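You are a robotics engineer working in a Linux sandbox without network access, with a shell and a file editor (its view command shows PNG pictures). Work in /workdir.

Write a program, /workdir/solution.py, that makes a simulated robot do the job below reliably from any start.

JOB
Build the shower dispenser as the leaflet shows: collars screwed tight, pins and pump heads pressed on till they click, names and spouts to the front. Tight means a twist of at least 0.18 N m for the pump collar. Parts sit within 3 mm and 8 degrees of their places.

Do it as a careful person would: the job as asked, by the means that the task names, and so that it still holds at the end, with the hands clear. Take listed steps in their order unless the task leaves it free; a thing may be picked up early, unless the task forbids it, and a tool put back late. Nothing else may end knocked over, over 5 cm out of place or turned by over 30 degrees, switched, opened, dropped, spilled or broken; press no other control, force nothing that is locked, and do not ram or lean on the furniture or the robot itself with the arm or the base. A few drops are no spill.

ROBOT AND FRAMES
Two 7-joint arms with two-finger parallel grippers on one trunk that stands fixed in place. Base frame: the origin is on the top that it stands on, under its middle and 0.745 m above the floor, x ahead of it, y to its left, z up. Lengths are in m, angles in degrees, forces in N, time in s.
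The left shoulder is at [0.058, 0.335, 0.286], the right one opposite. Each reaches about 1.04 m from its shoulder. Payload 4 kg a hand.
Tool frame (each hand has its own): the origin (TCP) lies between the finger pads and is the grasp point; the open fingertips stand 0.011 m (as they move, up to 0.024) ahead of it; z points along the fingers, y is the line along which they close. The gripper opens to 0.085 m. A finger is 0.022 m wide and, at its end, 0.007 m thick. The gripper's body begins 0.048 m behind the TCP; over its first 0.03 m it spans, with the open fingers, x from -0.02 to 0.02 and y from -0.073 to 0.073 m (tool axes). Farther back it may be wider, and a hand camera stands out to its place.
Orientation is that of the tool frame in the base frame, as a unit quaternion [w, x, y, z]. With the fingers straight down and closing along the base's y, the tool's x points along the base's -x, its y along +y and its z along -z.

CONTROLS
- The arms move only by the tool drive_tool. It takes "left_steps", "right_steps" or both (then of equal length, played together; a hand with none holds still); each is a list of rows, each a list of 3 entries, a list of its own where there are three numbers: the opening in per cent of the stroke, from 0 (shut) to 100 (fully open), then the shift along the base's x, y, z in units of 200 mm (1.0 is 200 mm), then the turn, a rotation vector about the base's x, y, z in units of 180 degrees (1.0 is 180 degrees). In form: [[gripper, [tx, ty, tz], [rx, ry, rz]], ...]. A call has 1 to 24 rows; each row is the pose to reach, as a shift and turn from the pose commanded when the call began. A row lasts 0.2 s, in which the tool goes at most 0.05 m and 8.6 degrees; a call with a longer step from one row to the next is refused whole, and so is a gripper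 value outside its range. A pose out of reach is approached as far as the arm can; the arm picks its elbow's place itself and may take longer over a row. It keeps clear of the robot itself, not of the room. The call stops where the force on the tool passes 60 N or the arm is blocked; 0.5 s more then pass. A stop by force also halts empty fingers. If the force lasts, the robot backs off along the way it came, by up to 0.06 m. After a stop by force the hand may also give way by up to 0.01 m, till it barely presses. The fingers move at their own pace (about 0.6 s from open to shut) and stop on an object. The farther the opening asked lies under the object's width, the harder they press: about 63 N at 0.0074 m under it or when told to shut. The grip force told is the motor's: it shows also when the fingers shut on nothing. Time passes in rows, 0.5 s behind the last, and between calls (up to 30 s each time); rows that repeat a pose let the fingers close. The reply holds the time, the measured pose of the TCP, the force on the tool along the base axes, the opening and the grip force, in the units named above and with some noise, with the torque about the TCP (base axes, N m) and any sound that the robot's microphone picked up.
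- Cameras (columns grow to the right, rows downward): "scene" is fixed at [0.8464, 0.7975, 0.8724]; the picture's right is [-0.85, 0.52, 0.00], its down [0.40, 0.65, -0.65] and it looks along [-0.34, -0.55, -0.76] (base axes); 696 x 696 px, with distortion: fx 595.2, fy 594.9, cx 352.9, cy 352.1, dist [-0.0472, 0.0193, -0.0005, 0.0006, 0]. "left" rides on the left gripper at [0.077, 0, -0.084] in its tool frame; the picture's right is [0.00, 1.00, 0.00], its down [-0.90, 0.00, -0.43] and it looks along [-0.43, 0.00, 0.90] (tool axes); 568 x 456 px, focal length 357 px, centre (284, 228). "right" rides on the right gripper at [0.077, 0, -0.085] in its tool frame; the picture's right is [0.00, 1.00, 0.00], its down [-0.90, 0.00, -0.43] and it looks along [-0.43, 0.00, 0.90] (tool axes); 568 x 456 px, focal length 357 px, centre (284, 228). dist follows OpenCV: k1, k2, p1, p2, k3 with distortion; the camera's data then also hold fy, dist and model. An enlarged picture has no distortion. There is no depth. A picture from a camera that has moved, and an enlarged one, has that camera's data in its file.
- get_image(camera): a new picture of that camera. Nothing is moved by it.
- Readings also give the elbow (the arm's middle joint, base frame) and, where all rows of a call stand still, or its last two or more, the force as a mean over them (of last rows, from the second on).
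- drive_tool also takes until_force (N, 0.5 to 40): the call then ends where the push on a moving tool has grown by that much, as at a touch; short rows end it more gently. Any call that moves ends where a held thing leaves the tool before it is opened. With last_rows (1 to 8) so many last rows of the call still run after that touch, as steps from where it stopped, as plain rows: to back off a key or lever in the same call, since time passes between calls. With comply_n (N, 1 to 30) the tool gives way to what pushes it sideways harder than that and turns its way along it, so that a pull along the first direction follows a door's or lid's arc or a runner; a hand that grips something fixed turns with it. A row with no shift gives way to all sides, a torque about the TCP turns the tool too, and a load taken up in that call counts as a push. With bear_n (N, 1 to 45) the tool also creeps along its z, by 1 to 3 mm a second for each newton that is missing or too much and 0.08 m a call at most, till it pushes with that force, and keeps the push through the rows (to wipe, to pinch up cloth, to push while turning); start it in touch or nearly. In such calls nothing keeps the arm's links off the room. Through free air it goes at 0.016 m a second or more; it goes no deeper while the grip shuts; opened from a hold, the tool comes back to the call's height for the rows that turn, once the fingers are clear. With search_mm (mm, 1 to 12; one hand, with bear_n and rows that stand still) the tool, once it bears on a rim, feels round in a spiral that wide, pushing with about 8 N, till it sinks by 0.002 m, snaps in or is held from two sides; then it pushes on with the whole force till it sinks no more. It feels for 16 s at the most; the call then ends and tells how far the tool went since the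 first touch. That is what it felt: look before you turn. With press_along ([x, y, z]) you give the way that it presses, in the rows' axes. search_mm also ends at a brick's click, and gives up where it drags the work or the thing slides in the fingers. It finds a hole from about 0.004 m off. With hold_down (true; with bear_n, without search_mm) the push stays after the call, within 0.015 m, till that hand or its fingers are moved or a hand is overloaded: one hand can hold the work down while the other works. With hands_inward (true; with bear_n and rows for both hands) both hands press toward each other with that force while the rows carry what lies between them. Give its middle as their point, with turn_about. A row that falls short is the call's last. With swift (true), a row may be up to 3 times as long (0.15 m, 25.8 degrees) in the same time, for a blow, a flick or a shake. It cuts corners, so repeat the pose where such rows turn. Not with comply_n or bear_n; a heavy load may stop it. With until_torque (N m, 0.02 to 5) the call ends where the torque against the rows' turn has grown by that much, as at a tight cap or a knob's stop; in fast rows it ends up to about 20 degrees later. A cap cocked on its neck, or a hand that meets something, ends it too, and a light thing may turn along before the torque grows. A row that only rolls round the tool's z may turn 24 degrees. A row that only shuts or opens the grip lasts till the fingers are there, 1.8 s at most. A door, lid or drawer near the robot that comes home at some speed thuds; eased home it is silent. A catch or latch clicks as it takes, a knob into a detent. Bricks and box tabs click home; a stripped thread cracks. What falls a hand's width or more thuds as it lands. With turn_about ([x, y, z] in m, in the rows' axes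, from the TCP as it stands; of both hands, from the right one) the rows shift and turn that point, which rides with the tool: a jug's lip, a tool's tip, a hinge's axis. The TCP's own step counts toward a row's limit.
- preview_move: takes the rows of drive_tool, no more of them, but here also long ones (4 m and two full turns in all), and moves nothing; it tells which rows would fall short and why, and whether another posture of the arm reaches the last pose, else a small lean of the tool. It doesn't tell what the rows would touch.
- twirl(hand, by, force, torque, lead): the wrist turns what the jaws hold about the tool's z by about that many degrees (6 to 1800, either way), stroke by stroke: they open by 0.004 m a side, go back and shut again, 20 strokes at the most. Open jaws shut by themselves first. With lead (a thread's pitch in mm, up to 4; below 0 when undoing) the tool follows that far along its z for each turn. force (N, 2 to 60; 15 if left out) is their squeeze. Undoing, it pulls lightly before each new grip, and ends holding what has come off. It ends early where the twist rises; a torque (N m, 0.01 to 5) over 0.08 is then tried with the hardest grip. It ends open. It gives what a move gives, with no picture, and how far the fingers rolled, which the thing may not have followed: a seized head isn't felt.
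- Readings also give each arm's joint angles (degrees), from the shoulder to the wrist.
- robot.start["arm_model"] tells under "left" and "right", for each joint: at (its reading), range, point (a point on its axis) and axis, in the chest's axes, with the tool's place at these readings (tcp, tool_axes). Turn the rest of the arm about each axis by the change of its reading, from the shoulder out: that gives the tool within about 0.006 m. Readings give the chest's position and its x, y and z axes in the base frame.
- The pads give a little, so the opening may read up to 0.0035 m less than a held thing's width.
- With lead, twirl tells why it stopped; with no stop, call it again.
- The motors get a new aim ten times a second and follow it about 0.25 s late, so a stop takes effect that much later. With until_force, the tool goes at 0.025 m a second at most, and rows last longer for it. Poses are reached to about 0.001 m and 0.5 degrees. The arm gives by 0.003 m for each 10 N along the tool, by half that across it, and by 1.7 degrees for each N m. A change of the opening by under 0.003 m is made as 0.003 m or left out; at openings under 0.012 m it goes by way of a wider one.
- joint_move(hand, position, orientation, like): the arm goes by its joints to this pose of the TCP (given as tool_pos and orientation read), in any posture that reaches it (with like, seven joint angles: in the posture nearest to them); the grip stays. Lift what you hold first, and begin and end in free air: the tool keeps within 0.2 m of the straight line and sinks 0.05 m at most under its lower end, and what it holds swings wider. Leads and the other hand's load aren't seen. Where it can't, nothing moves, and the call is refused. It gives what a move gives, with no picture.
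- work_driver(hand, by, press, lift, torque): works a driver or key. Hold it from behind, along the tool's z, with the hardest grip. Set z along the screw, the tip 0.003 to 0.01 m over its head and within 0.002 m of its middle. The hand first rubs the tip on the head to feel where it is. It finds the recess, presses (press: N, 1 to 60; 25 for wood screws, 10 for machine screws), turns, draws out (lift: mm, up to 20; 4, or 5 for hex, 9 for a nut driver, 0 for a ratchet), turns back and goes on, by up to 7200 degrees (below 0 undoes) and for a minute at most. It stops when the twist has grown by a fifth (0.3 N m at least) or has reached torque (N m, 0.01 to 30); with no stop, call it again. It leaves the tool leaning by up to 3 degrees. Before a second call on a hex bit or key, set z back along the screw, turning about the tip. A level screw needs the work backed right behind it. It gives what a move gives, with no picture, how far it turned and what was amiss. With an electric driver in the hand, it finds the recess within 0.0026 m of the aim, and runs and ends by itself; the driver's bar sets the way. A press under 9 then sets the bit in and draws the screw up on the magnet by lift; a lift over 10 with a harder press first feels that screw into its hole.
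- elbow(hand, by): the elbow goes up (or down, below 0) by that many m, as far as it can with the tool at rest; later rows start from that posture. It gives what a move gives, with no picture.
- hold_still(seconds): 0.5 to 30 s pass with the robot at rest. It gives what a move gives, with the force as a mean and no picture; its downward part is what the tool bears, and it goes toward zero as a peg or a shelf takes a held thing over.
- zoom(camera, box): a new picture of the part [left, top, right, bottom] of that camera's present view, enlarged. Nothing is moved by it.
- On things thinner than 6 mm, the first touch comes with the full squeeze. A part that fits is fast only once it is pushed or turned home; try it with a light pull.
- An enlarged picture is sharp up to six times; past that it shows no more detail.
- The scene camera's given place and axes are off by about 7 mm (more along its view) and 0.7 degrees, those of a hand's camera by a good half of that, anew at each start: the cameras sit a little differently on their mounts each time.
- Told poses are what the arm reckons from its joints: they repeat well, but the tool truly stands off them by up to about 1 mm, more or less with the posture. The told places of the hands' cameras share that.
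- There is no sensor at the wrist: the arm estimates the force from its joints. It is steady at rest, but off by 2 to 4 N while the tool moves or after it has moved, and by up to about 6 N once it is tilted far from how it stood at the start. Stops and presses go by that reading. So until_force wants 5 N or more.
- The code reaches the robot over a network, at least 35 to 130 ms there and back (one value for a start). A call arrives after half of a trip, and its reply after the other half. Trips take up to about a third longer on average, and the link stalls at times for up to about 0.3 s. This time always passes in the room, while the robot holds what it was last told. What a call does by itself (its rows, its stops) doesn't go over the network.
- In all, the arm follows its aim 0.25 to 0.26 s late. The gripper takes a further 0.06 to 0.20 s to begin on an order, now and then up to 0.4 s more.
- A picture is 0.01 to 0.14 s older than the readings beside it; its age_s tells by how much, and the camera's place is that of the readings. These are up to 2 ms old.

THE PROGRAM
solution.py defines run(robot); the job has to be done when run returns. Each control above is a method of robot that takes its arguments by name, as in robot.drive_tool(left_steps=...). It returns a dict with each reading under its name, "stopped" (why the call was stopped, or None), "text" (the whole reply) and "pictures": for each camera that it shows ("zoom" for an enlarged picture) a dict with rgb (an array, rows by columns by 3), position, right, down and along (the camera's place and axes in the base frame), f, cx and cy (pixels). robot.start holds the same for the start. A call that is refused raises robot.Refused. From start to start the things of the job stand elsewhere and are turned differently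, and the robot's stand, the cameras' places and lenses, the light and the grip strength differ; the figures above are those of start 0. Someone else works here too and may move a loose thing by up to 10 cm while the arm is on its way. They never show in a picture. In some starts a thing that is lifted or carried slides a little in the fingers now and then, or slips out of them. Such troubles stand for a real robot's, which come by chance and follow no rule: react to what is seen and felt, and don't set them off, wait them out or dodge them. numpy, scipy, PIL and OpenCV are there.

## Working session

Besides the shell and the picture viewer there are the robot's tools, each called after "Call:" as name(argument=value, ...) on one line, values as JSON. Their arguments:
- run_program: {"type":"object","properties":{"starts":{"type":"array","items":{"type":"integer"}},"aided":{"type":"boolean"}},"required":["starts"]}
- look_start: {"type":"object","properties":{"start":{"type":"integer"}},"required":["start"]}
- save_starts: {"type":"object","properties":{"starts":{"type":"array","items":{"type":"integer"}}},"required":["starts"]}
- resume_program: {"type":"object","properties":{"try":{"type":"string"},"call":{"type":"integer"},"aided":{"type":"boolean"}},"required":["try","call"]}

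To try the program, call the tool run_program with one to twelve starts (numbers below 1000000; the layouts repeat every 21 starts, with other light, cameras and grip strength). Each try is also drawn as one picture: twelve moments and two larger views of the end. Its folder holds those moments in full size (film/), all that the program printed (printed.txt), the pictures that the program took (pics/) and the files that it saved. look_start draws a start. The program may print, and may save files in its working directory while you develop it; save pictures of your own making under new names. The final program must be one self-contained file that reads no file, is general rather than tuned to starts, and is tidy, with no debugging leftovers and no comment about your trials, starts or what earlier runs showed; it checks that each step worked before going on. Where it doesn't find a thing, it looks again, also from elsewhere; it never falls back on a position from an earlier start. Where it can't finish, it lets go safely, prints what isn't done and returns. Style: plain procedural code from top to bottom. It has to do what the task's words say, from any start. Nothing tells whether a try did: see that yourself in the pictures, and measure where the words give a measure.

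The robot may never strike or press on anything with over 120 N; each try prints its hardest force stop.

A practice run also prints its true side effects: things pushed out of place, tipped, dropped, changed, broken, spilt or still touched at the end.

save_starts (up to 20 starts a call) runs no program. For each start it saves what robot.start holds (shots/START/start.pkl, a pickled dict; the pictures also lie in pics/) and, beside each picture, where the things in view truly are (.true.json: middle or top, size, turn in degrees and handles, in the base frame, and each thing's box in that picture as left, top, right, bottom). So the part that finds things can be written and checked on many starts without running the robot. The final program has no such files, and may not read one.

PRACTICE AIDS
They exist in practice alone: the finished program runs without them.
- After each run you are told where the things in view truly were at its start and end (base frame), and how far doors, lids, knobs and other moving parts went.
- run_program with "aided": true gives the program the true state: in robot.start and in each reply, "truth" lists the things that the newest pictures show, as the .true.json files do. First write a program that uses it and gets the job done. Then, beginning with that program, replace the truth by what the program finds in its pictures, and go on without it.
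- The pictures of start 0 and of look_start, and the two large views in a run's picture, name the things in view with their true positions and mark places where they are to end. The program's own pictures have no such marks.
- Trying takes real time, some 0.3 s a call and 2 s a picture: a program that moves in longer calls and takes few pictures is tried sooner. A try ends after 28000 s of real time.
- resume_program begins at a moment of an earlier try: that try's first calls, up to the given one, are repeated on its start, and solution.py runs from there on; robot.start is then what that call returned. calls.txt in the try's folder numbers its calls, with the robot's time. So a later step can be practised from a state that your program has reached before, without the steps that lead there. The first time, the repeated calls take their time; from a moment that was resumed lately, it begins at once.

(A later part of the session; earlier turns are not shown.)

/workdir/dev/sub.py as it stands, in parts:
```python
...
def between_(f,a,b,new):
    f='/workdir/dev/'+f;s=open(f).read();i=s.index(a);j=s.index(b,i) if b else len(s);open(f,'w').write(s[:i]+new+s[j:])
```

```bash
cd /workdir; cat dev/e1.py; cat dev/sub.py; cat dev/build.py
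```

```text
import sys;sys.path.insert(0,'dev');from sub import *
f='dev/p2_parts.py'
sub(f,"MAT = shape([box(-75, 215, -385, 385, -MAT_TOP, 0)], 12)\n","MAT = shape([box(-75, 215, -385, 385, -MAT_TOP, 0)], 12)\nMAT_RIM = shape(MAT['solids'], 3)\nTABLE_FRONT = 260.0\n")
sub(f,"    return dict({'squeeze': 8, 'rests_at': 0, 'clicks': False, **facts}, body=body,","    return dict({'squeeze': 8, 'rests_at': 0, 'clicks': False, 'detail': body, **facts}, body=body,")
sub(f,"a part that clicks or is screwed stops at rests_at till then.\n","a part that clicks or is screwed stops at rests_at till then.\n    detail is its shape with edges that are too many or too alike to fit it by.\n")
between_(f,"KINDS = dict(","    tube=kind(",'''GRID = [box(-18, 18, -86, 86, 15, 21)] + [box(k * 15, k * 18, -86, 86, 0, 15) for k in SIDES]
SLOTS = [box(-15, 15, y - 2.8, y + 2.8, 15, 21, cut=True) for y in np.linspace(-79.3, 79.3, 18)]
KINDS = dict(
    trough=kind([box(-22, 22, -90, 90, 0, 3)]
                + [s for k in SIDES for s in (box(k * 19, k * 22, -90, 90, 3, 16), box(-19, 19, k * 87, k * 90, 3, 16))],
                (0, 0, 8), 2, [rest(UPRIGHT), lying(16, 180), lying(22), lying(90, 90, 'x')],
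                [((k * 20.5, y, 12), ALONG_X, 3, 4) for y in (12, -12, 35, -35, 60, -60) for k in SIDES]
                + [((x, y, 8), line, across, 4) for x, line, across in ((0, ALONG_X, 44), (14, ALONG_Z, 16), (-14, ALONG_Z, 16)) for y in (0, 72, -72)],
                3, entry=6, drop=3, lean=16),
    grid=kind(GRID + [SLOTS[k] for k in (0, 1, 6, 11, 16, 17)], (0, 0, 15), 2, [rest(UPRIGHT), lying(21, 180), lying(18), lying(86, 90, 'x')],
              [((0, y, 16), ALONG_X, 36, 4) for y in (0, 20, -20, 42, -42, 62, -62)]
              + [((x, y, 8), ALONG_X, 36, 4) for x in [0] for y in (0, 70, -70)]
              + [((k * 11, y, 10.5), ALONG_Z, 21, 4) for k in SIDES for y in (0, 70, -70)], 3, entry=13, drop=9, lean=16, detail=shape(GRID + SLOTS, 3)),
    plate=kind([box(-2.5, 2.5, -22, 22, 0, 30, 0.8)], (0, 0, 18), 1,
               [rest(UPRIGHT, [box(i * 2.9, i * 8, k * 11, k * 19, 0, 9, edges=False) for i in SIDES for k in SIDES]), lying(2.5), lying(22, 90, 'x')],
               [((0, y, z), ALONG_X, 5, 4) for y, z in ((0, 25), (0, 5), (17, 15), (-17, 15))] + [((0, 0, z), ALONG_Y, 44, 4) for z in (24, 15, 6)]
               + [((0, y, 15), ALONG_Z, 30, 4) for y in (0, 14, -14)], 1.2, entry=22, drop=8, lean=76),
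    bottle=kind([box(-22, 22, -22, 22, 0, 82, 2.5), rod(11, 82, 103.2), rod(7.5, 102, 103.2, cut=True)], (0, 0, 45), 4, [rest(UPRIGHT), lying(22)],
                [((0, 0, z), line, across, 12) for z, across in ((68, 44), (52, 44), (16, 44)) for line in (ALONG_X, ALONG_Y)],
                2, lambda P: (np.hypot(P[:, 0], P[:, 1]) > 14) | (P[:, 2] > 88), entry=64, drop=3, lean=46, squeeze=5),
    bar=kind([box(-17.9, 17.9, -111.9, 111.9, 0, 5.9)] + [rod(13.4, 4.9, 5.9, 0, y, cut=True) for y in POCKETS.values()]
             + [rod(4.5, 4.9, 5.9, 0, k * 100, cut=True) for k in SIDES], (0, 0, 3), 2,
             [rest(shift(0, 0, 10), [box(-20, 20, k * 79, k * 87, -10, 0, edges=False) for k in SIDES]), rest(UPRIGHT)],
             [((0, y, 3), ALONG_X, 36, 3.5) for y in (0, 31, -31, 85, -85)] + [((k * 12, 0, 3), ALONG_Z, 6, 4) for k in SIDES], 2.5, entry=22, drop=4, lean=16),
    pin=kind([rod(7.5, 0, 11), rod(6, 11, 12.5), rod(3, -20, 0, fillet=1)], (0, 0, 6), 0,
             [rest(shift(0, 0, 23), PIN_TUBE), lying(7.5), lying(12.5, 180)],
             [((0, 0, z), line, across, 4.5) for z, across in ((6, 15), (8, 15), (-12, 6)) for line in ALL_ROUND] + [((0, 0, -3.7), ALONG_Z, 32.5, 4.5)],
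             1, entry=21, drop=10, lean=61, rests_at=7, clicks=True),
    pump=kind([rod(10.5, 0, 1.3), rod(6, 1.3, 20, fillet=0.8), rod(3.5, 20, 31, fillet=1), rod(7, -29, 0), rod(5, -35, -29, edges=False), rod(2.5, -96, -29)],
              (0, 0, 10), 0, [rest(shift(0, 0, 98), [rod(11.1, -98, 0)], True), lying(10.5, 85.2)],
              [((0, 0, z), line, across, 8) for z, across in ((12, 12), (-15, 14)) for line in ALL_ROUND] + [((0, 0, z), ALONG_Y, 5, 4) for z in (-52, -82)],
              1.5, lambda P: np.abs(P[:, 2] + 33.5) > 5, entry=96, drop=12, lean=61),
    collar=kind([rod(14.5, 0, 19), rod(13.3, 19, 20), rod(6.4, 17, 20, cut=True), rod(11.8, 0, 17, cut=True)], (0, 0, 12), 0,
                [rest(UPRIGHT), lying(20, 180), lying(14.5)], [((0, 0, 11), line, 29, 7) for line in ALL_ROUND] + [((0, 0, 10), ALONG_Z, 20, 7)],
                1.2, entry=46, drop=10, lean=61, rests_at=7),
    head=kind([rod(12, 0, 10), rod(13, 10, 18.3, fillet=2.5), box(0, 50, -3.4, 3.4, 12.3, 16.8, 1), rod(2.2, 8.3, 12.3, 46.5, edges=False), rod(5, 0, 1.3, cut=True)],
              (0, 0, 11), 1, [rest(UPRIGHT), lying(18.3, 180), lying(13, 90, 'x'), lying(13, -90, 'x')],
              [((0, 0, 11), turn('z', yaw), 26, 7) for yaw in (0, 30, -30)]
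              + [((0, 0, 9.2), ALONG_Z, 18.3, 7), ((18.5, 0, 14.5), ALONG_X, 63, 5), ((31, 0, 14.5), ALONG_Y, 6.8, 4), ((31, 0, 14.5), ALONG_Z, 4.5, 4)],
              1.2, entry=11, drop=8, lean=61, rests_at=7, clicks=True),
''')
sub(f,"[((x, y, 8), ALONG_X, 36, 4) for x in [0] for y in (0, 70, -70)]","[((0, y, 8), ALONG_X, 36, 4) for y in (0, 70, -70)]")
sub(f,"[((0, 0, z), line, across, 12) for z, across in ((68, 44), (52, 44), (16, 44)) for line in (ALONG_X, ALONG_Y)]","[((0, 0, z), line, 44, 12) for z in (68, 52, 16) for line in (ALONG_X, ALONG_Y)]")

f='dev/p6_look.py'
between_(f,"def refine(view","def leanings",'''def rating(view, part, way, T, others):
    """How well a part that lies in a way at T agrees with a view, and what share of it the view shows."""
    score, shown = agreement(view, way['body'], colour_of(part, way), T, others)
    ring = unit(lattice((-2, -1, 1, 2), (-2, -1, 1, 2), [0]))
    if way['by_holder']:
        score *= 1 - 0.5 * sample(likeness(view, 'wood'), project(view, apply(T, 4 * ring + [0, 0, 5]))).mean()
    if part['kind'] == 'head' and T[2, 2] > 0.8:
        middle, rim = (np.median(sample(view['rgb'], project(view, apply(T, r * ring + [0, 0, 18])))) + 6 for r in (2, 8))
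        score *= 0.7 + 0.3 * ramp(middle / rim, 0.55, 0.75)
    if part['colour'] == 'white' and way is part['anyhow']:
        inner = apply(T, 0.7 * part['body']['P'][::5] + 0.3 * part['core'])
        score *= ramp(sample(likeness(view, 'white'), project(view, inner)).mean(), 0.2, 0.6)
    return score, shown


def doubt(view, part, T):
    """What it takes off a part's agreement at T that the view shows other, known things there."""
    rest_of_kit = [p for p in PARTS if p is not part and p['pose'] is not None]
    core, others = apply(T, part['core']), standing(part)
    for twin in rest_of_kit:
        if (twin['kind'], twin['colour']) == (part['kind'], part['colour']) and np.linalg.norm(on_level(view, project(view, where(twin)), core[2]) - core) < 8:
            return 1.0
    if part['name'] not in view['like']:
        shapes = [(BASE, WORK), (MAT_RIM, FIXED['mat'][1])] + [(p['detail'], p['pose']) for p in rest_of_kit]
        view['like'][part['name']] = [np.vstack(column) for column in zip(*(edge_points(view, body, U, others)[1:3] for body, U in shapes))]
    known, known_normal = view['like'][part['name']]
    pixels, normal = edge_points(view, part['body'], T, others)[1:3]
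    scale, apart = view['f'] / np.linalg.norm(core - camera(view)[:3, 3]), pixels[:, None] - known
    same = (np.abs((apart * known_normal).sum(2)) < scale + 0.5) & (np.linalg.norm(apart, axis=2) < 2.2 * scale + 1) & (np.abs(normal @ known_normal.T) > 0.9)
    return 0.5 * max(np.average(same.any(1), weights=fair_shares(normal)) - 0.1, 0) if len(pixels) else 1.0


def leeway(part, way, T):
    """How far a fit may shift and turn a part that lies in a way."""
    lean = 4 if part['turns'] == 0 and abs(T[2, 2]) < 0.9 else 0.2
    return (5, 5, 6, 6, 6, 6) if way is part['anyhow'] else (5, 5, 0.4 if part['size'] > 100 else 0.1, lean, lean, 8)


def refine(view, part, way, T, others):
    """Fit a part that lies in the given way to a view, from near its pose. Gives how well it agrees, and the pose."""
    body, spread, reaches = way['body'], leeway(part, way, T), (1.2, 0.9, 0.6, 0.4)
    if way is part['anyhow']:
        rough = [(silhouette(view, part['colour']), body)]
        for reach in np.geomspace(part['size'] / 14, 1.2, 4):
            T = fit(rough, T, spread, (reach, reach), others)[0]
    else:
        yaws = np.arange(-4, 5) * np.clip(200 / part['size'], 1, 2) if len(headings(part, way)) > 1 else (0,)
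        T, reaches = align(view, body, T, max(part['size'] / 220, 0.5), yaws, others), (1.6,) + reaches
    T = fit([(view, body)], T, spread, reaches, others)[0]
    score, shown = rating(view, part, way, T, others)
    return score * ramp(shown, 0.15, 0.62), T


def recognise(part, view, spot, radius):
    """How a part lies that a view shows within radius of a spot: how well it agrees, the way of lying, and the pose."""
    others, best, pixel = standing(part), (0.0, None, None), project(view, spot)
    cloud, step = part_cloud(part), 2.5 if part['turns'] == 2 else 7.5
    firm = standing(*[p for p in PARTS if not p['done']])
    for way, level in itertools.product(part['rests'], (MAT_TOP, 0.0)):
        pose = raised(way['pose'], level)
        centre = on_level(view, pixel, apply(pose, part['core'])[2]) + (apply(pose, way['body']['core']) - apply(pose, part['core']))
        if level in [support(centre + d) for d in radius * lattice(SIDES, SIDES, [0])]:
            score, T = search(view, way['body'], colour_of(part, way), pose, about_z(headings(part, way, step)), centre, radius, others, 120)
            if score > 0.35:
                score, T = refine(view, part, way, T, others)
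                points = placed(cloud, [T])
                score -= 0.04 * (way is not part['rests'][0]) + 0.2 * (level > support(apply(T, part['core']))) + 0.07 * (clearance(points, others) < -4)
                if score > max(best[0], 0.4) and clearance(points, firm) > -4:
                    best = max(best, (score - doubt(view, part, T), way, T), key=first)
    return best


''')
between_(f,"def refine_anyhow","def recognise_anyhow",'''def unsteady(part, T, others):
    """How far a part at T floats over what is under it, and what its not resting there takes off its agreement."""
    points = apply(T, part_cloud(part, 3 + part['size'] / 60)[:, :3])
    apart = distances(points, others + [TABLE])
    feet = points[apart < max(apart.min(), 0) + 4, :2] - apply(T, part['core'])[:2]
    overhang = -(feet @ unit(lattice(range(-2, 3), range(-2, 3))).T).max(0).min()
    return apart.min(), 0.2 * ramp(overhang, 3, 12)


def refine_anyhow(view, part, T, others):
    """Like refine, for a part that may lie at any slant; it has to rest on something and not be about to topple."""
    score, T = refine(view, part, part['anyhow'], T, others)
    floating = unsteady(part, T, others)[0]
    T = shift(*unit(T[:3, 3] - camera(view)[:3, 3]) * np.clip(floating, -10, 10)) @ T
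    return score - 0.07 - 0.2 * ramp(abs(floating), 5, 20) - unsteady(part, T, others)[1] - (doubt(view, part, T) if score > 0.45 else 0), T


def weigh(views, part, way, T):
    """Fit a part that lies in a way to views from two sides. Gives how well it agrees with them, the way and the pose."""
    if way is None:
        return 0.0, None, None
    body, others, less = way['body'], standing(part), 0.03 * (way is not part['rests'][0])
    if way is part['anyhow']:
        shifts = np.vstack([np.outer(range(-30, 31), unit(apply(T, part['core']) - camera(view)[:3, 3])) for view in views])
        T = shift(*shifts[sum(scan(view, body, T, shifts, 1, others) for view in views).argmax()]) @ T
    T = fit([(view, body) for view in views], T, leeway(part, way, T), (2.5, 2, 1.6, 1.2, 0.9, 0.6, 0.4), others)[0]
    if way is part['anyhow']:
        less = 0.06 + 0.2 * ramp(abs(unsteady(part, T, others)[0]), 5, 15)
    scores, shown = np.array([rating(view, part, way, T, others) for view in views]).T
    scores -= [doubt(view, part, T) for view in views]
    return scores @ shown / max(shown.sum(), 0.01) * ramp(shown.max(), 0.15, 0.55) - less, way, T


''')
sub(f,"""    if part['turns'] == 0 and abs(T[2, 2]) < 0.98:
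        level = unit(np.cross([0, 0, 1], T[:3, 2]))
""","""    if part['turns'] == 0:
        level = unit(np.cross([0, 0, 1] if abs(T[2, 2]) < 0.98 else -WORK[:3, 0], T[:3, 2]))
""")
between_(f,"def candidates","def landfall",'''def candidates(part, way, view, spots):
    """The likeliest poses round the spots for a part that lies in a way, each with a rough score."""
    others, turns = standing(part), about_z(headings(part, way))
    hits = [search(view, way['body'], colour_of(part, way), raised(way['pose'], c[2]), turns, c, TILE / 2, others) for c in spots]
    hits = [(score - doubt(view, part, T), T) for score, T in sorted(hits, key=first, reverse=True)[:9]
            if score > 0.42 and apply(inverse(WORK) @ T, part['core'])[0] < TABLE_FRONT]
    return [hit for hit in sorted(hits, key=first, reverse=True)[:5] if hit[0] > 0.38]


''')
sub(f,"    for _, core in sorted(hints, key=lambda hint: -hint[0]) if anyhow else ():","    for _, core in sorted(hints, key=first, reverse=True) if anyhow else ():")
sub(f,"            hints += [(score, core)] * (not way['by_holder'])\n","            hints += [(score - np.linalg.norm(core - part['lost_near']) / 2000, core)] if anyhow and not way['by_holder'] else []\n")
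sub(f,"    spots = tiles(WORK[:3, 3], 7)\n","    spots = tiles(WORK[:3, 3], 7)\n    spots = spots[apply(inverse(WORK), spots)[:, 0] < TABLE_FRONT + 60]\n")
between_(f,"def survey","@@@END",'') if 0 else None
s=open(f).read();s=s[:s.index('def survey')]+'''def overview():
    """The scene camera's view of the workplace, with the arms out of the way."""
    for hand in HANDS:
        park(hand)
    return snap('scene', apply(WORK, lattice((-250, 220), (-560, 420), [0])))


def survey(parts):
    """Look for the parts with the scene camera, the big ones first."""
    view = overview()
    for spots in regions(False):
        for part in sorted(parts, key=lambda p: -np.prod(p['body']['hi'] - p['body']['lo']) * (1 + 9 * (p['kind'] == 'bottle'))):
            if part['pose'] is None:
                seek(part, view, spots)
''';s=s.replace("key=lambda b: b[0]","key=first").replace("key=lambda t: t[0]","key=first").replace("key=lambda option: option[0]","key=first").replace("sorted(found, key=lambda f: f[0])","sorted(found, key=first)");open(f,'w').write(s)
sub(f,"""            if not covered(dict(name=hand, told=T @ MOUNT, blockers=[]), np.array([point]) + [0, 0, 30], [FIXED['leaflet']])[0]:
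                found.append((cost[0] + np.abs(q[0] - joints(hand)).max() / 100 + leans.index(lean) * 0.7, T))
""","""            eye = dict(name=hand, told=T @ MOUNT, blockers=[])
            if not covered(eye, np.array([point]) + [0, 0, 30], [FIXED['leaflet']])[0]:
                blocked = covered(eye, apply(part['pose'], part['body']['P']), standing(part)).mean() if part else 0
                found.append((cost[0] + np.abs(q[0] - joints(hand)).max() / 100 + leans.index(lean) * 0.7 + 6 * blocked, T))
""")
sub(f,'''def viewpoints(hand, point, distance, leans=(20, 0, 35)):
    """Tool poses from which the hand's camera looks at a point, the easiest to reach first."""
    world, found = obstacles(hand), []''','''def viewpoints(hand, point, distance, part):
    """Tool poses from which the hand's camera looks at a point, the easiest to reach first; a part there should not be hidden."""
    world, found, leans = obstacles(hand), [], (20, 0, 35)''')
sub(f,"def look_from(point, distance, skip=0, leans=(20, 0, 35)):","def look_from(point, distance, skip=0, part=None):")
sub(f,"viewpoints(hand, point, distance, leans)","viewpoints(hand, point, distance, part)")
sub(f,"            if use(hand) and travel(hand, T):\n","            if use(hand) and travel(hand, T):\n                open_to(hand, STROKE)\n")

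sub('dev/p1_geom.py',"def unit(v):",'''def first(row):
    return row[0]


def unit(v):''')
sub('dev/p5_move.py',"def swing(",'''def open_to(hand, opening):
    if abs(opening - ARMS[hand]['opening']) > 2:
        set_opening(hand, opening)


def swing(''')
sub('dev/p5_move.py',"    for first in range(0, len(poses), 24):\n        aim, chunk = arm['aim'], poses[first:first + 24]","    for row in range(0, len(poses), 24):\n        aim, chunk = arm['aim'], poses[row:row + 24]")
sub('dev/p5_move.py',"""    for (first, last), end in itertools.product(levels, options):
        a, b = lifted(hand, start, first), lifted(hand, end, last)""","""    for (up, down), end in itertools.product(levels, options):
        a, b = lifted(hand, start, up), lifted(hand, end, down)""")

f='dev/p7_plan.py'
sub(f,"(0, 2.5, 1.5), ","(0, 2.5, 1.5), (0, 1.6, 2.2), ")
sub(f,"    if height is None:\n        return np.inf, None","    if height is None or part['clicks'] and not goal['way'] and apply(G, [0, 0, fingertip(across)])[0] > 25:\n        return np.inf, None")
sub(f,"        if not way['holder']:\n","        if placed(cloud, [way['pose']])[:, 2].min() < 1:\n")
sub(f,"""        first = best_leg(part, part['pose'], lift, goals_at(part, T, way), world, bound - 3)
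        if first:
            second = best_leg(part, T, 25, home, world, min(bound - first['cost'], 30))
            cost = first['cost'] + (second['cost'] if second else 40 + angle(T[:3, 2], [0, 0, 1]) / 3)
            if cost < bound:
                best, bound = first, cost - 1.2""","""        leg = best_leg(part, part['pose'], lift, goals_at(part, T, way), world, bound - 3)
        if leg:
            onward = best_leg(part, T, 25, home, world, min(bound - leg['cost'], 30))
            cost = leg['cost'] + (onward['cost'] if onward else 40 + angle(T[:3, 2], [0, 0, 1]) / 3)
            if cost < bound:
                best, bound = leg, cost - 1.2""")
def sub(f,a,b):
    f='/workdir/dev/'+f;s=open(f).read(); assert s.count(a)==1,(f,a,s.count(a)); open(f,'w').write(s.replace(a,b))
def between_(f,a,b,new):
    f='/workdir/dev/'+f;s=open(f).read();i=s.index(a);j=s.index(b,i) if b else len(s);open(f,'w').write(s[:i]+new+s[j:])
"""build.py [extra files]: parts p0..p9 plus the given files -> solution.py"""
import sys,glob
fs=sorted(glob.glob('/workdir/dev/p[0-9]*.py'))+sys.argv[1:]
open('/workdir/solution.py','w').write('\n\n\n'.join(open(f).read().strip('\n') for f in fs)+'\n')
```

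```bash
cd /workdir; diff -rq dev/bak020 dev | grep -v '^Only'; ls dev/bak020
python - <<'E'
s=open('dev/e1.py').read()
s=s.replace("'dev/p","'p")
s=s.replace("""between_(f,"def survey","@@@END",'') if 0 else None\n""","")
s=s.replace("s=open(f).read();s=s[:s.index('def survey')]","s=open('/workdir/dev/'+f).read();s=s[:s.index('def survey')]").replace(";open(f,'w').write(s)",";open('/workdir/dev/'+f,'w').write(s)")
open('dev/e1.py','w').write(s)
E
python dev/e1.py && echo ok; cat dev/p0_head.py dev/p1_geom.py dev/p2_parts.py
```

```text
p0_head.py
p1_geom.py
p2_parts.py
p3_fit.py
p3b_search.py
p4_arm.py
p5_move.py
p6_look.py
p7_plan.py
p8_work.py
p9_run.py
ok
"""Builds the shower dispenser as its leaflet shows. Lengths are in mm and angles in degrees."""
import itertools
import re

import cv2
import numpy as np
from scipy.spatial.transform import Rotation

# ---------------------------------------------------------------- frames

def first(row):
    return row[0]


def unit(v):
    v = np.asarray(v, float)
    return v / np.maximum(np.linalg.norm(v, axis=-1, keepdims=True), 1e-12)


def frame(p=(0, 0, 0), rot=None):
    T = np.eye(4)
    T[:3, 3] = p
    if rot is not None:
        T[:3, :3] = rot
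    return T


def shift(x, y, z):
    return frame((x, y, z))


def turn(axis, degrees):
    axis = np.eye(3)['xyz'.index(axis)] if isinstance(axis, str) else unit(axis)
    return frame(rot=cv2.Rodrigues(axis * np.radians(degrees))[0])


def inverse(T):
    return frame(-T[:3, :3].T @ T[:3, 3], T[:3, :3].T)


def apply(T, points):
    return np.asarray(points, float) @ T[:3, :3].T + T[:3, 3]


def rotvec(rot):
    return Rotation.from_matrix(rot[:3, :3]).as_rotvec()


def angle(a, b):
    return float(np.degrees(np.arccos(np.clip(unit(a) @ unit(b), -1, 1))))


def heading(v):
    return float(np.degrees(np.arctan2(v[1], v[0])))


def wrap(degrees):
    return (degrees + 180) % 360 - 180


def nudge(T, twist):
    """Shift T and turn it about its own origin; both are given in the outer frame."""
    return frame(T[:3, 3] + twist[:3], cv2.Rodrigues(np.asarray(twist[3:6], float))[0] @ T[:3, :3])


def between(A, B, share):
    return nudge(A, share * np.r_[B[:3, 3] - A[:3, 3], rotvec(B[:3, :3] @ A[:3, :3].T)])


def raised(T, height):
    return shift(0, 0, height) @ T


def gap(A, B):
    """Distance in mm and angle in degrees between two frames."""
    return float(np.linalg.norm(A[:3, 3] - B[:3, 3])), float(np.degrees(np.linalg.norm(rotvec(A[:3, :3] @ B[:3, :3].T))))


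# ---------------------------------------------------------------- solids

def box(x0, x1, y0, y1, z0, z1, fillet=0.0, cut=False, edges=True):
    lo, hi = np.minimum([x0, y0, z0], [x1, y1, z1]), np.maximum([x0, y0, z0], [x1, y1, z1])
    return dict(round=False, lo=lo.astype(float), hi=hi.astype(float), fillet=fillet, cut=cut, edges=edges)


def rod(r, z0, z1, x=0.0, y=0.0, fillet=0.0, cut=False, edges=True):
    return dict(box(x - r, x + r, y - r, y + r, z0, z1, fillet, cut, edges), round=True)


HULLS = {}


def bounds(solids):
    """The box round a list of solids."""
    if id(solids) not in HULLS:
        whole = [s for s in solids if not s['cut']]
        lo, hi = np.min([s['lo'] for s in whole], 0), np.max([s['hi'] for s in whole], 0)
        HULLS[id(solids)] = dict(box(lo[0], hi[0], lo[1], hi[1], lo[2], hi[2]), of=solids)
    return HULLS[id(solids)]


def lattice(*steps):
    return np.array(list(itertools.product(*steps)), float)


CUBE = lattice((0, 1), (0, 1), (0, 1))


def corners(solid, margin=0.0):
    return solid['lo'] - margin + CUBE * (solid['hi'] - solid['lo'] + 2 * margin)


def depth_in(solid, points):
    """How deep the points lie in a solid (below zero: outside)."""
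    half = (solid['hi'] - solid['lo']) / 2
    d = np.abs(points - (solid['hi'] + solid['lo']) / 2)
    if solid['round']:
        q = np.stack([np.hypot(d[..., 0], d[..., 1]) - half[0], d[..., 2] - half[2]], -1)
    else:
        q = d - half
    return -np.linalg.norm(np.maximum(q, 0), axis=-1) - np.minimum(q.max(-1), 0)


def filled(solids, points):
    inside = np.zeros(len(points), bool)
    for s in solids:
        hit = depth_in(s, points) > 0
        inside = inside & ~hit if s['cut'] else inside | hit
    return inside


def ray_span(solid, origin, rays, margin):
    """Where the rays origin + t * ray enter and leave a solid that is shrunk by margin."""
    lo, hi = solid['lo'] + margin, solid['hi'] - margin
    safe = np.where(np.abs(rays) < 1e-9, 1e-9, rays)
    a, b = (lo - origin) / safe, (hi - origin) / safe
    near, far = np.minimum(a, b), np.maximum(a, b)
    if not solid['round']:
        return near.max(1), far.min(1)
    o, d = origin[:2] - (lo[:2] + hi[:2]) / 2, safe[:, :2]
    dd, od = (d * d).sum(1), d @ o
    root = od ** 2 - dd * (o @ o - ((hi[0] - lo[0]) / 2) ** 2)
    reach = np.sqrt(np.maximum(root, 0))
    enter, leave = np.maximum((-od - reach) / dd, near[:, 2]), np.minimum((-od + reach) / dd, far[:, 2])
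    return enter, np.where(root > 0, leave, enter - 1)


def hidden(solids, eye, points, margin=0.25):
    """Which points the solids hide from the eye; all in the solids' frame."""
    rays = points - eye
    cuts = [ray_span(s, eye, rays, -abs(margin)) for s in solids if s['cut']]
    out = np.zeros(len(points), bool)
    for s in solids:
        if not s['cut']:
            enter, leave = ray_span(s, eye, rays, margin + (0.42 * s['fillet'] if margin > 0 else 0))
            leave = np.minimum(leave, 1)
            for a, b in cuts + cuts[::-1]:
                enter = np.where((a <= enter) & (b > enter), b, enter)
            out |= (enter < leave) & (leave > 0)
    return out


def shape(solids, step=2.0, keep=None):
    """Solids with samples of their edges: place, tangent, the normals of both faces, and radius."""
    rows, eye = [], np.eye(3)

    def add(points, tangent, n1, n2, radius, side=0):
        columns = [np.broadcast_to(v, points.shape) for v in (points, tangent, n1, n2)]
        rows.append(np.column_stack(columns + [np.full(len(points), radius), np.full(len(points), side)]))

    def spread(a, b):
        n = max(int((b - a) / step + 0.37), 1)
        return a + (b - a) * (np.arange(n) + 0.5) / n

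    for s in solids:
        if not s['edges']:
            continue
        middle, half, f = (s['lo'] + s['hi']) / 2, (s['hi'] - s['lo']) / 2, s['fillet']
        sign = -1 if s['cut'] else 1
        if s['round']:
            phi = np.linspace(0, 2 * np.pi, max(int(6.3 * half[0] / step + 0.37), 16), endpoint=False)
            out = np.column_stack([np.cos(phi), np.sin(phi), 0 * phi])
            for end in (-1, 1):
                add(middle + out * (half[0] - f) + eye[2] * end * (half[2] - f), np.cross(eye[2], out), out * sign, eye[2] * end, f)
                if not s['cut']:
                    add(middle + np.outer(spread(f - half[2], half[2] - f), eye[2]), eye[2], eye[0], eye[1], half[0], end)
            continue
        for k in range(3):
            i, j = (k + 1) % 3, (k + 2) % 3
            for a in (-1, 1):
                for b in (-1, 1):
                    corner = middle + eye[i] * a * (half[i] - f) + eye[j] * b * (half[j] - f)
                    flip = [sign if axis != 2 else 1 for axis in (i, j)]
                    add(corner + np.outer(spread(f - half[k], half[k] - f), eye[k]), eye[k], eye[i] * a * flip[0], eye[j] * b * flip[1], f)
    rows = np.vstack(rows)
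    P, n1, n2, radius, side = rows[:, :3], rows[:, 6:9], rows[:, 9:12], rows[:, 12:13], rows[:, 13]
    corner = P + radius * (n1 + n2)
    quarters = [filled(solids, corner + 0.2 * (a * n1 + b * n2)) for a, b in ((-1, -1), (-1, 1), (1, -1), (1, 1))]
    real = (side != 0) | (quarters[0] & ~quarters[1] & ~quarters[2] & ~quarters[3])
    if keep is not None:
        real &= keep(P)
    rows = rows[real]
    lo, hi = bounds(solids)['lo'], bounds(solids)['hi']
    return dict(solids=solids, P=rows[:, :3], T=rows[:, 3:6], n1=rows[:, 6:9], n2=rows[:, 9:12], radius=rows[:, 12], side=rows[:, 13],
                own=np.ones(len(rows), bool), lo=lo, hi=hi, core=(lo + hi) / 2)


def skin(solids, step):
    """Points all over the faces of the solids."""
    points = []
    for s in solids:
        if not s['cut']:
            half = (s['hi'] - s['lo']) / 2
            u = np.stack(np.meshgrid(*[np.linspace(-1, 1, int(2 * h / step) + 2) for h in half]), -1).reshape(-1, 3)
            u = u[np.abs(u).max(1) == 1]
            if s['round']:
                u[:, :2] = unit(u[:, :2]) * np.abs(u[:, :2]).max(1, keepdims=True)
            points.append(s['lo'] + half * (1 + u))
    return np.vstack(points)
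# ---------------------------------------------------------------- the kit
# The work frame lies on the mat under the middle pocket: x points to the dispenser's front, y along its bar.

MAT_TOP = 12.0
POCKETS = {'green': -62.0, 'orange': 0.0, 'blue': 62.0}
SIDES = (-1, 1)
DOWN = turn('y', 180)

MAT = shape([box(-75, 215, -385, 385, -MAT_TOP, 0)], 12)
MAT_RIM = shape(MAT['solids'], 3)
TABLE_FRONT = 260.0
BASE = shape(
    [box(-28.8, 85.7, -111.8, 111.8, 0, 5.6), box(34.9, 86, -95, 95, 5.6, 11), box(37.6, 83.5, -91.2, 91.2, 5.6, 11, cut=True),
     box(23, 27, -111.8, 111.8, 5.6, 33.8), box(-28.8, -23, -111.8, 111.8, 5.6, 51.7)]
    + [s for k in SIDES for s in (box(-23, 23, k * 85, k * 111.8, 5.6, 69.5), rod(9.8, 69.5, 88.8, 0, k * 100), box(-23, 23, k * 23, k * 39, 5.6, 33.6),
                                  rod(4.4, 87.6, 88.8, 0, k * 100, cut=True), rod(3.4, 86, 87.6, 0, k * 100, cut=True))]
    + [s for k in SIDES for y in POCKETS.values() for s in (box(27, 35.8, y + k * 22.8, y + k * 25.9, 5.6, 25.8),
                                                            box(33.2, 35.8, y + k * 19.8, y + k * 22.8, 5.6, 25.8))])
STOPS = [box(x, x + 26, k * 96, k * 121, 0, 8) for x in (-38, 69) for k in SIDES] + [box(-28.8, 85.7, -111.8, 111.8, -12, 5.6)]
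LEAFLET = shape([box(-5, 0, -210, 210, 0, 297)]
                + [box(-1, 0, y + 1, y + 100, z + 1, z + 86, cut=True) for y in (-202, -101, 0, 101) for z in (8, 95, 182)], 8)
LEANING = turn('y', -30)
TRUNK = [rod(55, 0, 100), box(-130, 45, -35, 35, 50, 105), rod(28, 100, 1200, -20)]


def rest(pose, holder=(), by_holder=False):
    """A way for a part to lie: its pose over the surface, the wooden holder under it in the part's frame, and whether that is the plainer to see."""
    return dict(pose=pose, holder=list(holder), by_holder=by_holder)


def kind(solids, core, turns, rests, grips, step, keep=None, **facts):
    """core is a point in the part's bulk; turns tells how many turns about z leave it the same, 0 for a round part.

    A grip is a point between the pads, a turn that takes y to the closing line, the width, and how far the fingertips reach past the point.
    Among the facts: entry is how far over its place the part begins to be guided, drop how far over it it may be let go,
    and lean how far the tool may lean as it puts the part in; a part that clicks or is screwed stops at rests_at till then.
    detail is its shape with edges that are too many or too alike to fit it by.
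    """
    body = dict(shape(solids, step, keep), core=np.array(core, float))
    for way in rests:
        way['body'] = both = shape(solids + [s for s in way['holder'] if s['edges']], step, keep)
        depth = np.max([depth_in(s, both['P'] + both['radius'][:, None] * both['n1']) for s in solids], 0)
        both.update(dict(own=depth < -3) if way['by_holder'] else dict(own=depth > -0.05, core=body['core']))
    return dict({'squeeze': 8, 'rests_at': 0, 'clicks': False, 'detail': body, **facts}, body=body, core=body['core'], size=float(np.linalg.norm(body['hi'] - body['lo'])),
                turns=turns, rests=rests, anyhow=dict(rest(None), body=body), grips=grips)


def lying(height, tilt=90, axis='y'):
    return rest(shift(0, 0, height) @ turn(axis, tilt))


UPRIGHT = np.eye(4)
ALONG_X, ALONG_Y, ALONG_Z = turn('z', 90), np.eye(4), turn('x', 90)
ALL_ROUND = [turn('z', yaw) for yaw in range(0, 180, 30)]
LABEL_ROWS = [19, 21, 23]
PIN_TUBE = [rod(6.5, -23, 0)]
GRID = [box(-18, 18, -86, 86, 15, 21)] + [box(k * 15, k * 18, -86, 86, 0, 15) for k in SIDES]
SLOTS = [box(-15, 15, y - 2.8, y + 2.8, 15, 21, cut=True) for y in np.linspace(-79.3, 79.3, 18)]
KINDS = dict(
    trough=kind([box(-22, 22, -90, 90, 0, 3)]
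                + [s for k in SIDES for s in (box(k * 19, k * 22, -90, 90, 3, 16), box(-19, 19, k * 87, k * 90, 3, 16))],
                (0, 0, 8), 2, [rest(UPRIGHT), lying(16, 180), lying(22), lying(90, 90, 'x')],
                [((k * 20.5, y, 12), ALONG_X, 3, 4) for y in (12, -12, 35, -35, 60, -60) for k in SIDES]
                + [((x, y, 8), line, across, 4) for x, line, across in ((0, ALONG_X, 44), (14, ALONG_Z, 16), (-14, ALONG_Z, 16)) for y in (0, 72, -72)],
                3, entry=6, drop=3, lean=16),
    grid=kind(GRID + [SLOTS[k] for k in (0, 1, 6, 11, 16, 17)], (0, 0, 15), 2, [rest(UPRIGHT), lying(21, 180), lying(18), lying(86, 90, 'x')],
              [((0, y, 16), ALONG_X, 36, 4) for y in (0, 20, -20, 42, -42, 62, -62)]
              + [((0, y, 8), ALONG_X, 36, 4) for y in (0, 70, -70)]
              + [((k * 11, y, 10.5), ALONG_Z, 21, 4) for k in SIDES for y in (0, 70, -70)], 3, entry=13, drop=9, lean=16, detail=shape(GRID + SLOTS, 3)),
    plate=kind([box(-2.5, 2.5, -22, 22, 0, 30, 0.8)], (0, 0, 18), 1,
               [rest(UPRIGHT, [box(i * 2.9, i * 8, k * 11, k * 19, 0, 9, edges=False) for i in SIDES for k in SIDES]), lying(2.5), lying(22, 90, 'x')],
               [((0, y, z), ALONG_X, 5, 4) for y, z in ((0, 25), (0, 5), (17, 15), (-17, 15))] + [((0, 0, z), ALONG_Y, 44, 4) for z in (24, 15, 6)]
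               + [((0, y, 15), ALONG_Z, 30, 4) for y in (0, 14, -14)], 1.2, entry=22, drop=8, lean=76),
    bottle=kind([box(-22, 22, -22, 22, 0, 82, 2.5), rod(11, 82, 103.2), rod(7.5, 102, 103.2, cut=True)], (0, 0, 45), 4, [rest(UPRIGHT), lying(22)],
                [((0, 0, z), line, 44, 12) for z in (68, 52, 16) for line in (ALONG_X, ALONG_Y)],
                2, lambda P: (np.hypot(P[:, 0], P[:, 1]) > 14) | (P[:, 2] > 88), entry=64, drop=3, lean=46, squeeze=5),
    bar=kind([box(-17.9, 17.9, -111.9, 111.9, 0, 5.9)] + [rod(13.4, 4.9, 5.9, 0, y, cut=True) for y in POCKETS.values()]
             + [rod(4.5, 4.9, 5.9, 0, k * 100, cut=True) for k in SIDES], (0, 0, 3), 2,
             [rest(shift(0, 0, 10), [box(-20, 20, k * 79, k * 87, -10, 0, edges=False) for k in SIDES]), rest(UPRIGHT)],
             [((0, y, 3), ALONG_X, 36, 3.5) for y in (0, 31, -31, 85, -85)] + [((k * 12, 0, 3), ALONG_Z, 6, 4) for k in SIDES], 2.5, entry=22, drop=4, lean=16),
    pin=kind([rod(7.5, 0, 11), rod(6, 11, 12.5), rod(3, -20, 0, fillet=1)], (0, 0, 6), 0,
             [rest(shift(0, 0, 23), PIN_TUBE), lying(7.5), lying(12.5, 180)],
             [((0, 0, z), line, across, 4.5) for z, across in ((6, 15), (8, 15), (-12, 6)) for line in ALL_ROUND] + [((0, 0, -3.7), ALONG_Z, 32.5, 4.5)],
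             1, entry=21, drop=10, lean=61, rests_at=7, clicks=True),
    pump=kind([rod(10.5, 0, 1.3), rod(6, 1.3, 20, fillet=0.8), rod(3.5, 20, 31, fillet=1), rod(7, -29, 0), rod(5, -35, -29, edges=False), rod(2.5, -96, -29)],
              (0, 0, 10), 0, [rest(shift(0, 0, 98), [rod(11.1, -98, 0)], True), lying(10.5, 85.2)],
              [((0, 0, z), line, across, 8) for z, across in ((12, 12), (-15, 14)) for line in ALL_ROUND] + [((0, 0, z), ALONG_Y, 5, 4) for z in (-52, -82)],
              1.5, lambda P: np.abs(P[:, 2] + 33.5) > 5, entry=96, drop=12, lean=61),
    collar=kind([rod(14.5, 0, 19), rod(13.3, 19, 20), rod(6.4, 17, 20, cut=True), rod(11.8, 0, 17, cut=True)], (0, 0, 12), 0,
                [rest(UPRIGHT), lying(20, 180), lying(14.5)], [((0, 0, 11), line, 29, 7) for line in ALL_ROUND] + [((0, 0, 10), ALONG_Z, 20, 7)],
                1.2, entry=46, drop=10, lean=61, rests_at=7),
    head=kind([rod(12, 0, 10), rod(13, 10, 18.3, fillet=2.5), box(0, 50, -3.4, 3.4, 12.3, 16.8, 1), rod(2.2, 8.3, 12.3, 46.5, edges=False), rod(5, 0, 1.3, cut=True)],
              (0, 0, 11), 1, [rest(UPRIGHT), lying(18.3, 180), lying(13, 90, 'x'), lying(13, -90, 'x')],
              [((0, 0, 11), turn('z', yaw), 26, 7) for yaw in (0, 30, -30)]
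              + [((0, 0, 9.2), ALONG_Z, 18.3, 7), ((18.5, 0, 14.5), ALONG_X, 63, 5), ((31, 0, 14.5), ALONG_Y, 6.8, 4), ((31, 0, 14.5), ALONG_Z, 4.5, 4)],
              1.2, entry=11, drop=8, lean=61, rests_at=7, clicks=True),
    tube=kind([rod(6.5, 0, 23), rod(3.6, 21, 23, cut=True)], (0, 0, 12), 0, [rest(UPRIGHT)], [], 1))


def new_part(name, kind_name, colour, place=None, onto=None):
    return dict(KINDS[kind_name], name=name, kind=kind_name, colour=colour, place=place, onto=onto,
                pose=None, rest=None, holder=None, grip=None, lost_near=None, fast=False, done=False, failed=[])


def kit():
    """The parts in the leaflet's order, each with its place in the work frame and the part that it goes onto."""
    trough = new_part('drip trough', 'trough', 'white', shift(60.4, 0, 6))
    parts = [trough, new_part('drip grid', 'grid', 'black', shift(60.4, 0, 9), trough)]
    parts += [new_part(c + ' name plate', 'plate', c, shift(30.05, y, 12)) for c, y in POCKETS.items()]
    row = [new_part(c + ' bottle', 'bottle', c, shift(0, y, 6)) for c, y in POCKETS.items()]
    parts += row + [new_part('locking bar', 'bar', 'black', shift(0, 0, 89))]
    parts += [new_part(name + ' pin', 'pin', 'red', shift(0, y, 95)) for name, y in (('first', -100), ('second', 100))]
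    for name, colour, z in (('pump', 'white', 111.3), ('collar', 'chrome', 95), ('head', 'black', 132)):
        layer = [new_part('%s of the %s bottle' % (name, c), name, colour, shift(0, POCKETS[c], z), onto) for c, onto in zip(POCKETS, row)]
        parts, row = parts + layer, layer if name == 'pump' else row
    return parts


# ---------------------------------------------------------------- the gripper

MOUNT = frame((76.75, 0, -85), Rotation.from_euler('zyx', [90, -25.5, 0], degrees=True).as_matrix())
STROKE = 85.0


def fingertip(opening):
    """How far the fingertips stand ahead of the tool point."""
    return float(np.sqrt(57.15 ** 2 - (opening / 2 - 6) ** 2) - 33.1)


def fingers(opening):
    g, tip = opening / 2, fingertip(opening)
    return [s for k in SIDES for s in (
        box(-11, 11, k * g, k * (g + 6.7), tip - 37.5, tip), box(-7.5, 7.5, k * (g + 6.7), k * (g + 12.7), tip - 38, tip - 7),
        box(-19.5, 19.5, k * g, k * (g + 14), tip - 58, tip - 38), box(-14, 14, k * (g + 14), k * (g + 31), tip - 60, tip - 40),
        box(-19.5, 19.5, 0, k * max(g + 31, 62), -100, max(tip - 58, -48)))]


HAND = [rod(39, -170, -98), box(-55, -30, -14, 14, -122, -83), box(35, 99, -14, 14, -122, -83), box(35, 79, -47, 47, -168, -139)]


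def pads(opening):
    """The finger pads without their rounded corners and their hidden backs."""
    g, tip = opening / 2 + 0.05, fingertip(opening)
    return shape([box(-11, 11, k * g, k * (g + 6.6), tip - 37.5, tip) for k in SIDES], 1.0,
                 lambda P: ~((P[:, 2] > tip - 4) & (np.abs(P[:, 0]) > 7)) & ~((np.abs(P[:, 1]) > g + 2) & (P[:, 0] < 10) & (P[:, 2] < tip - 1)))
```

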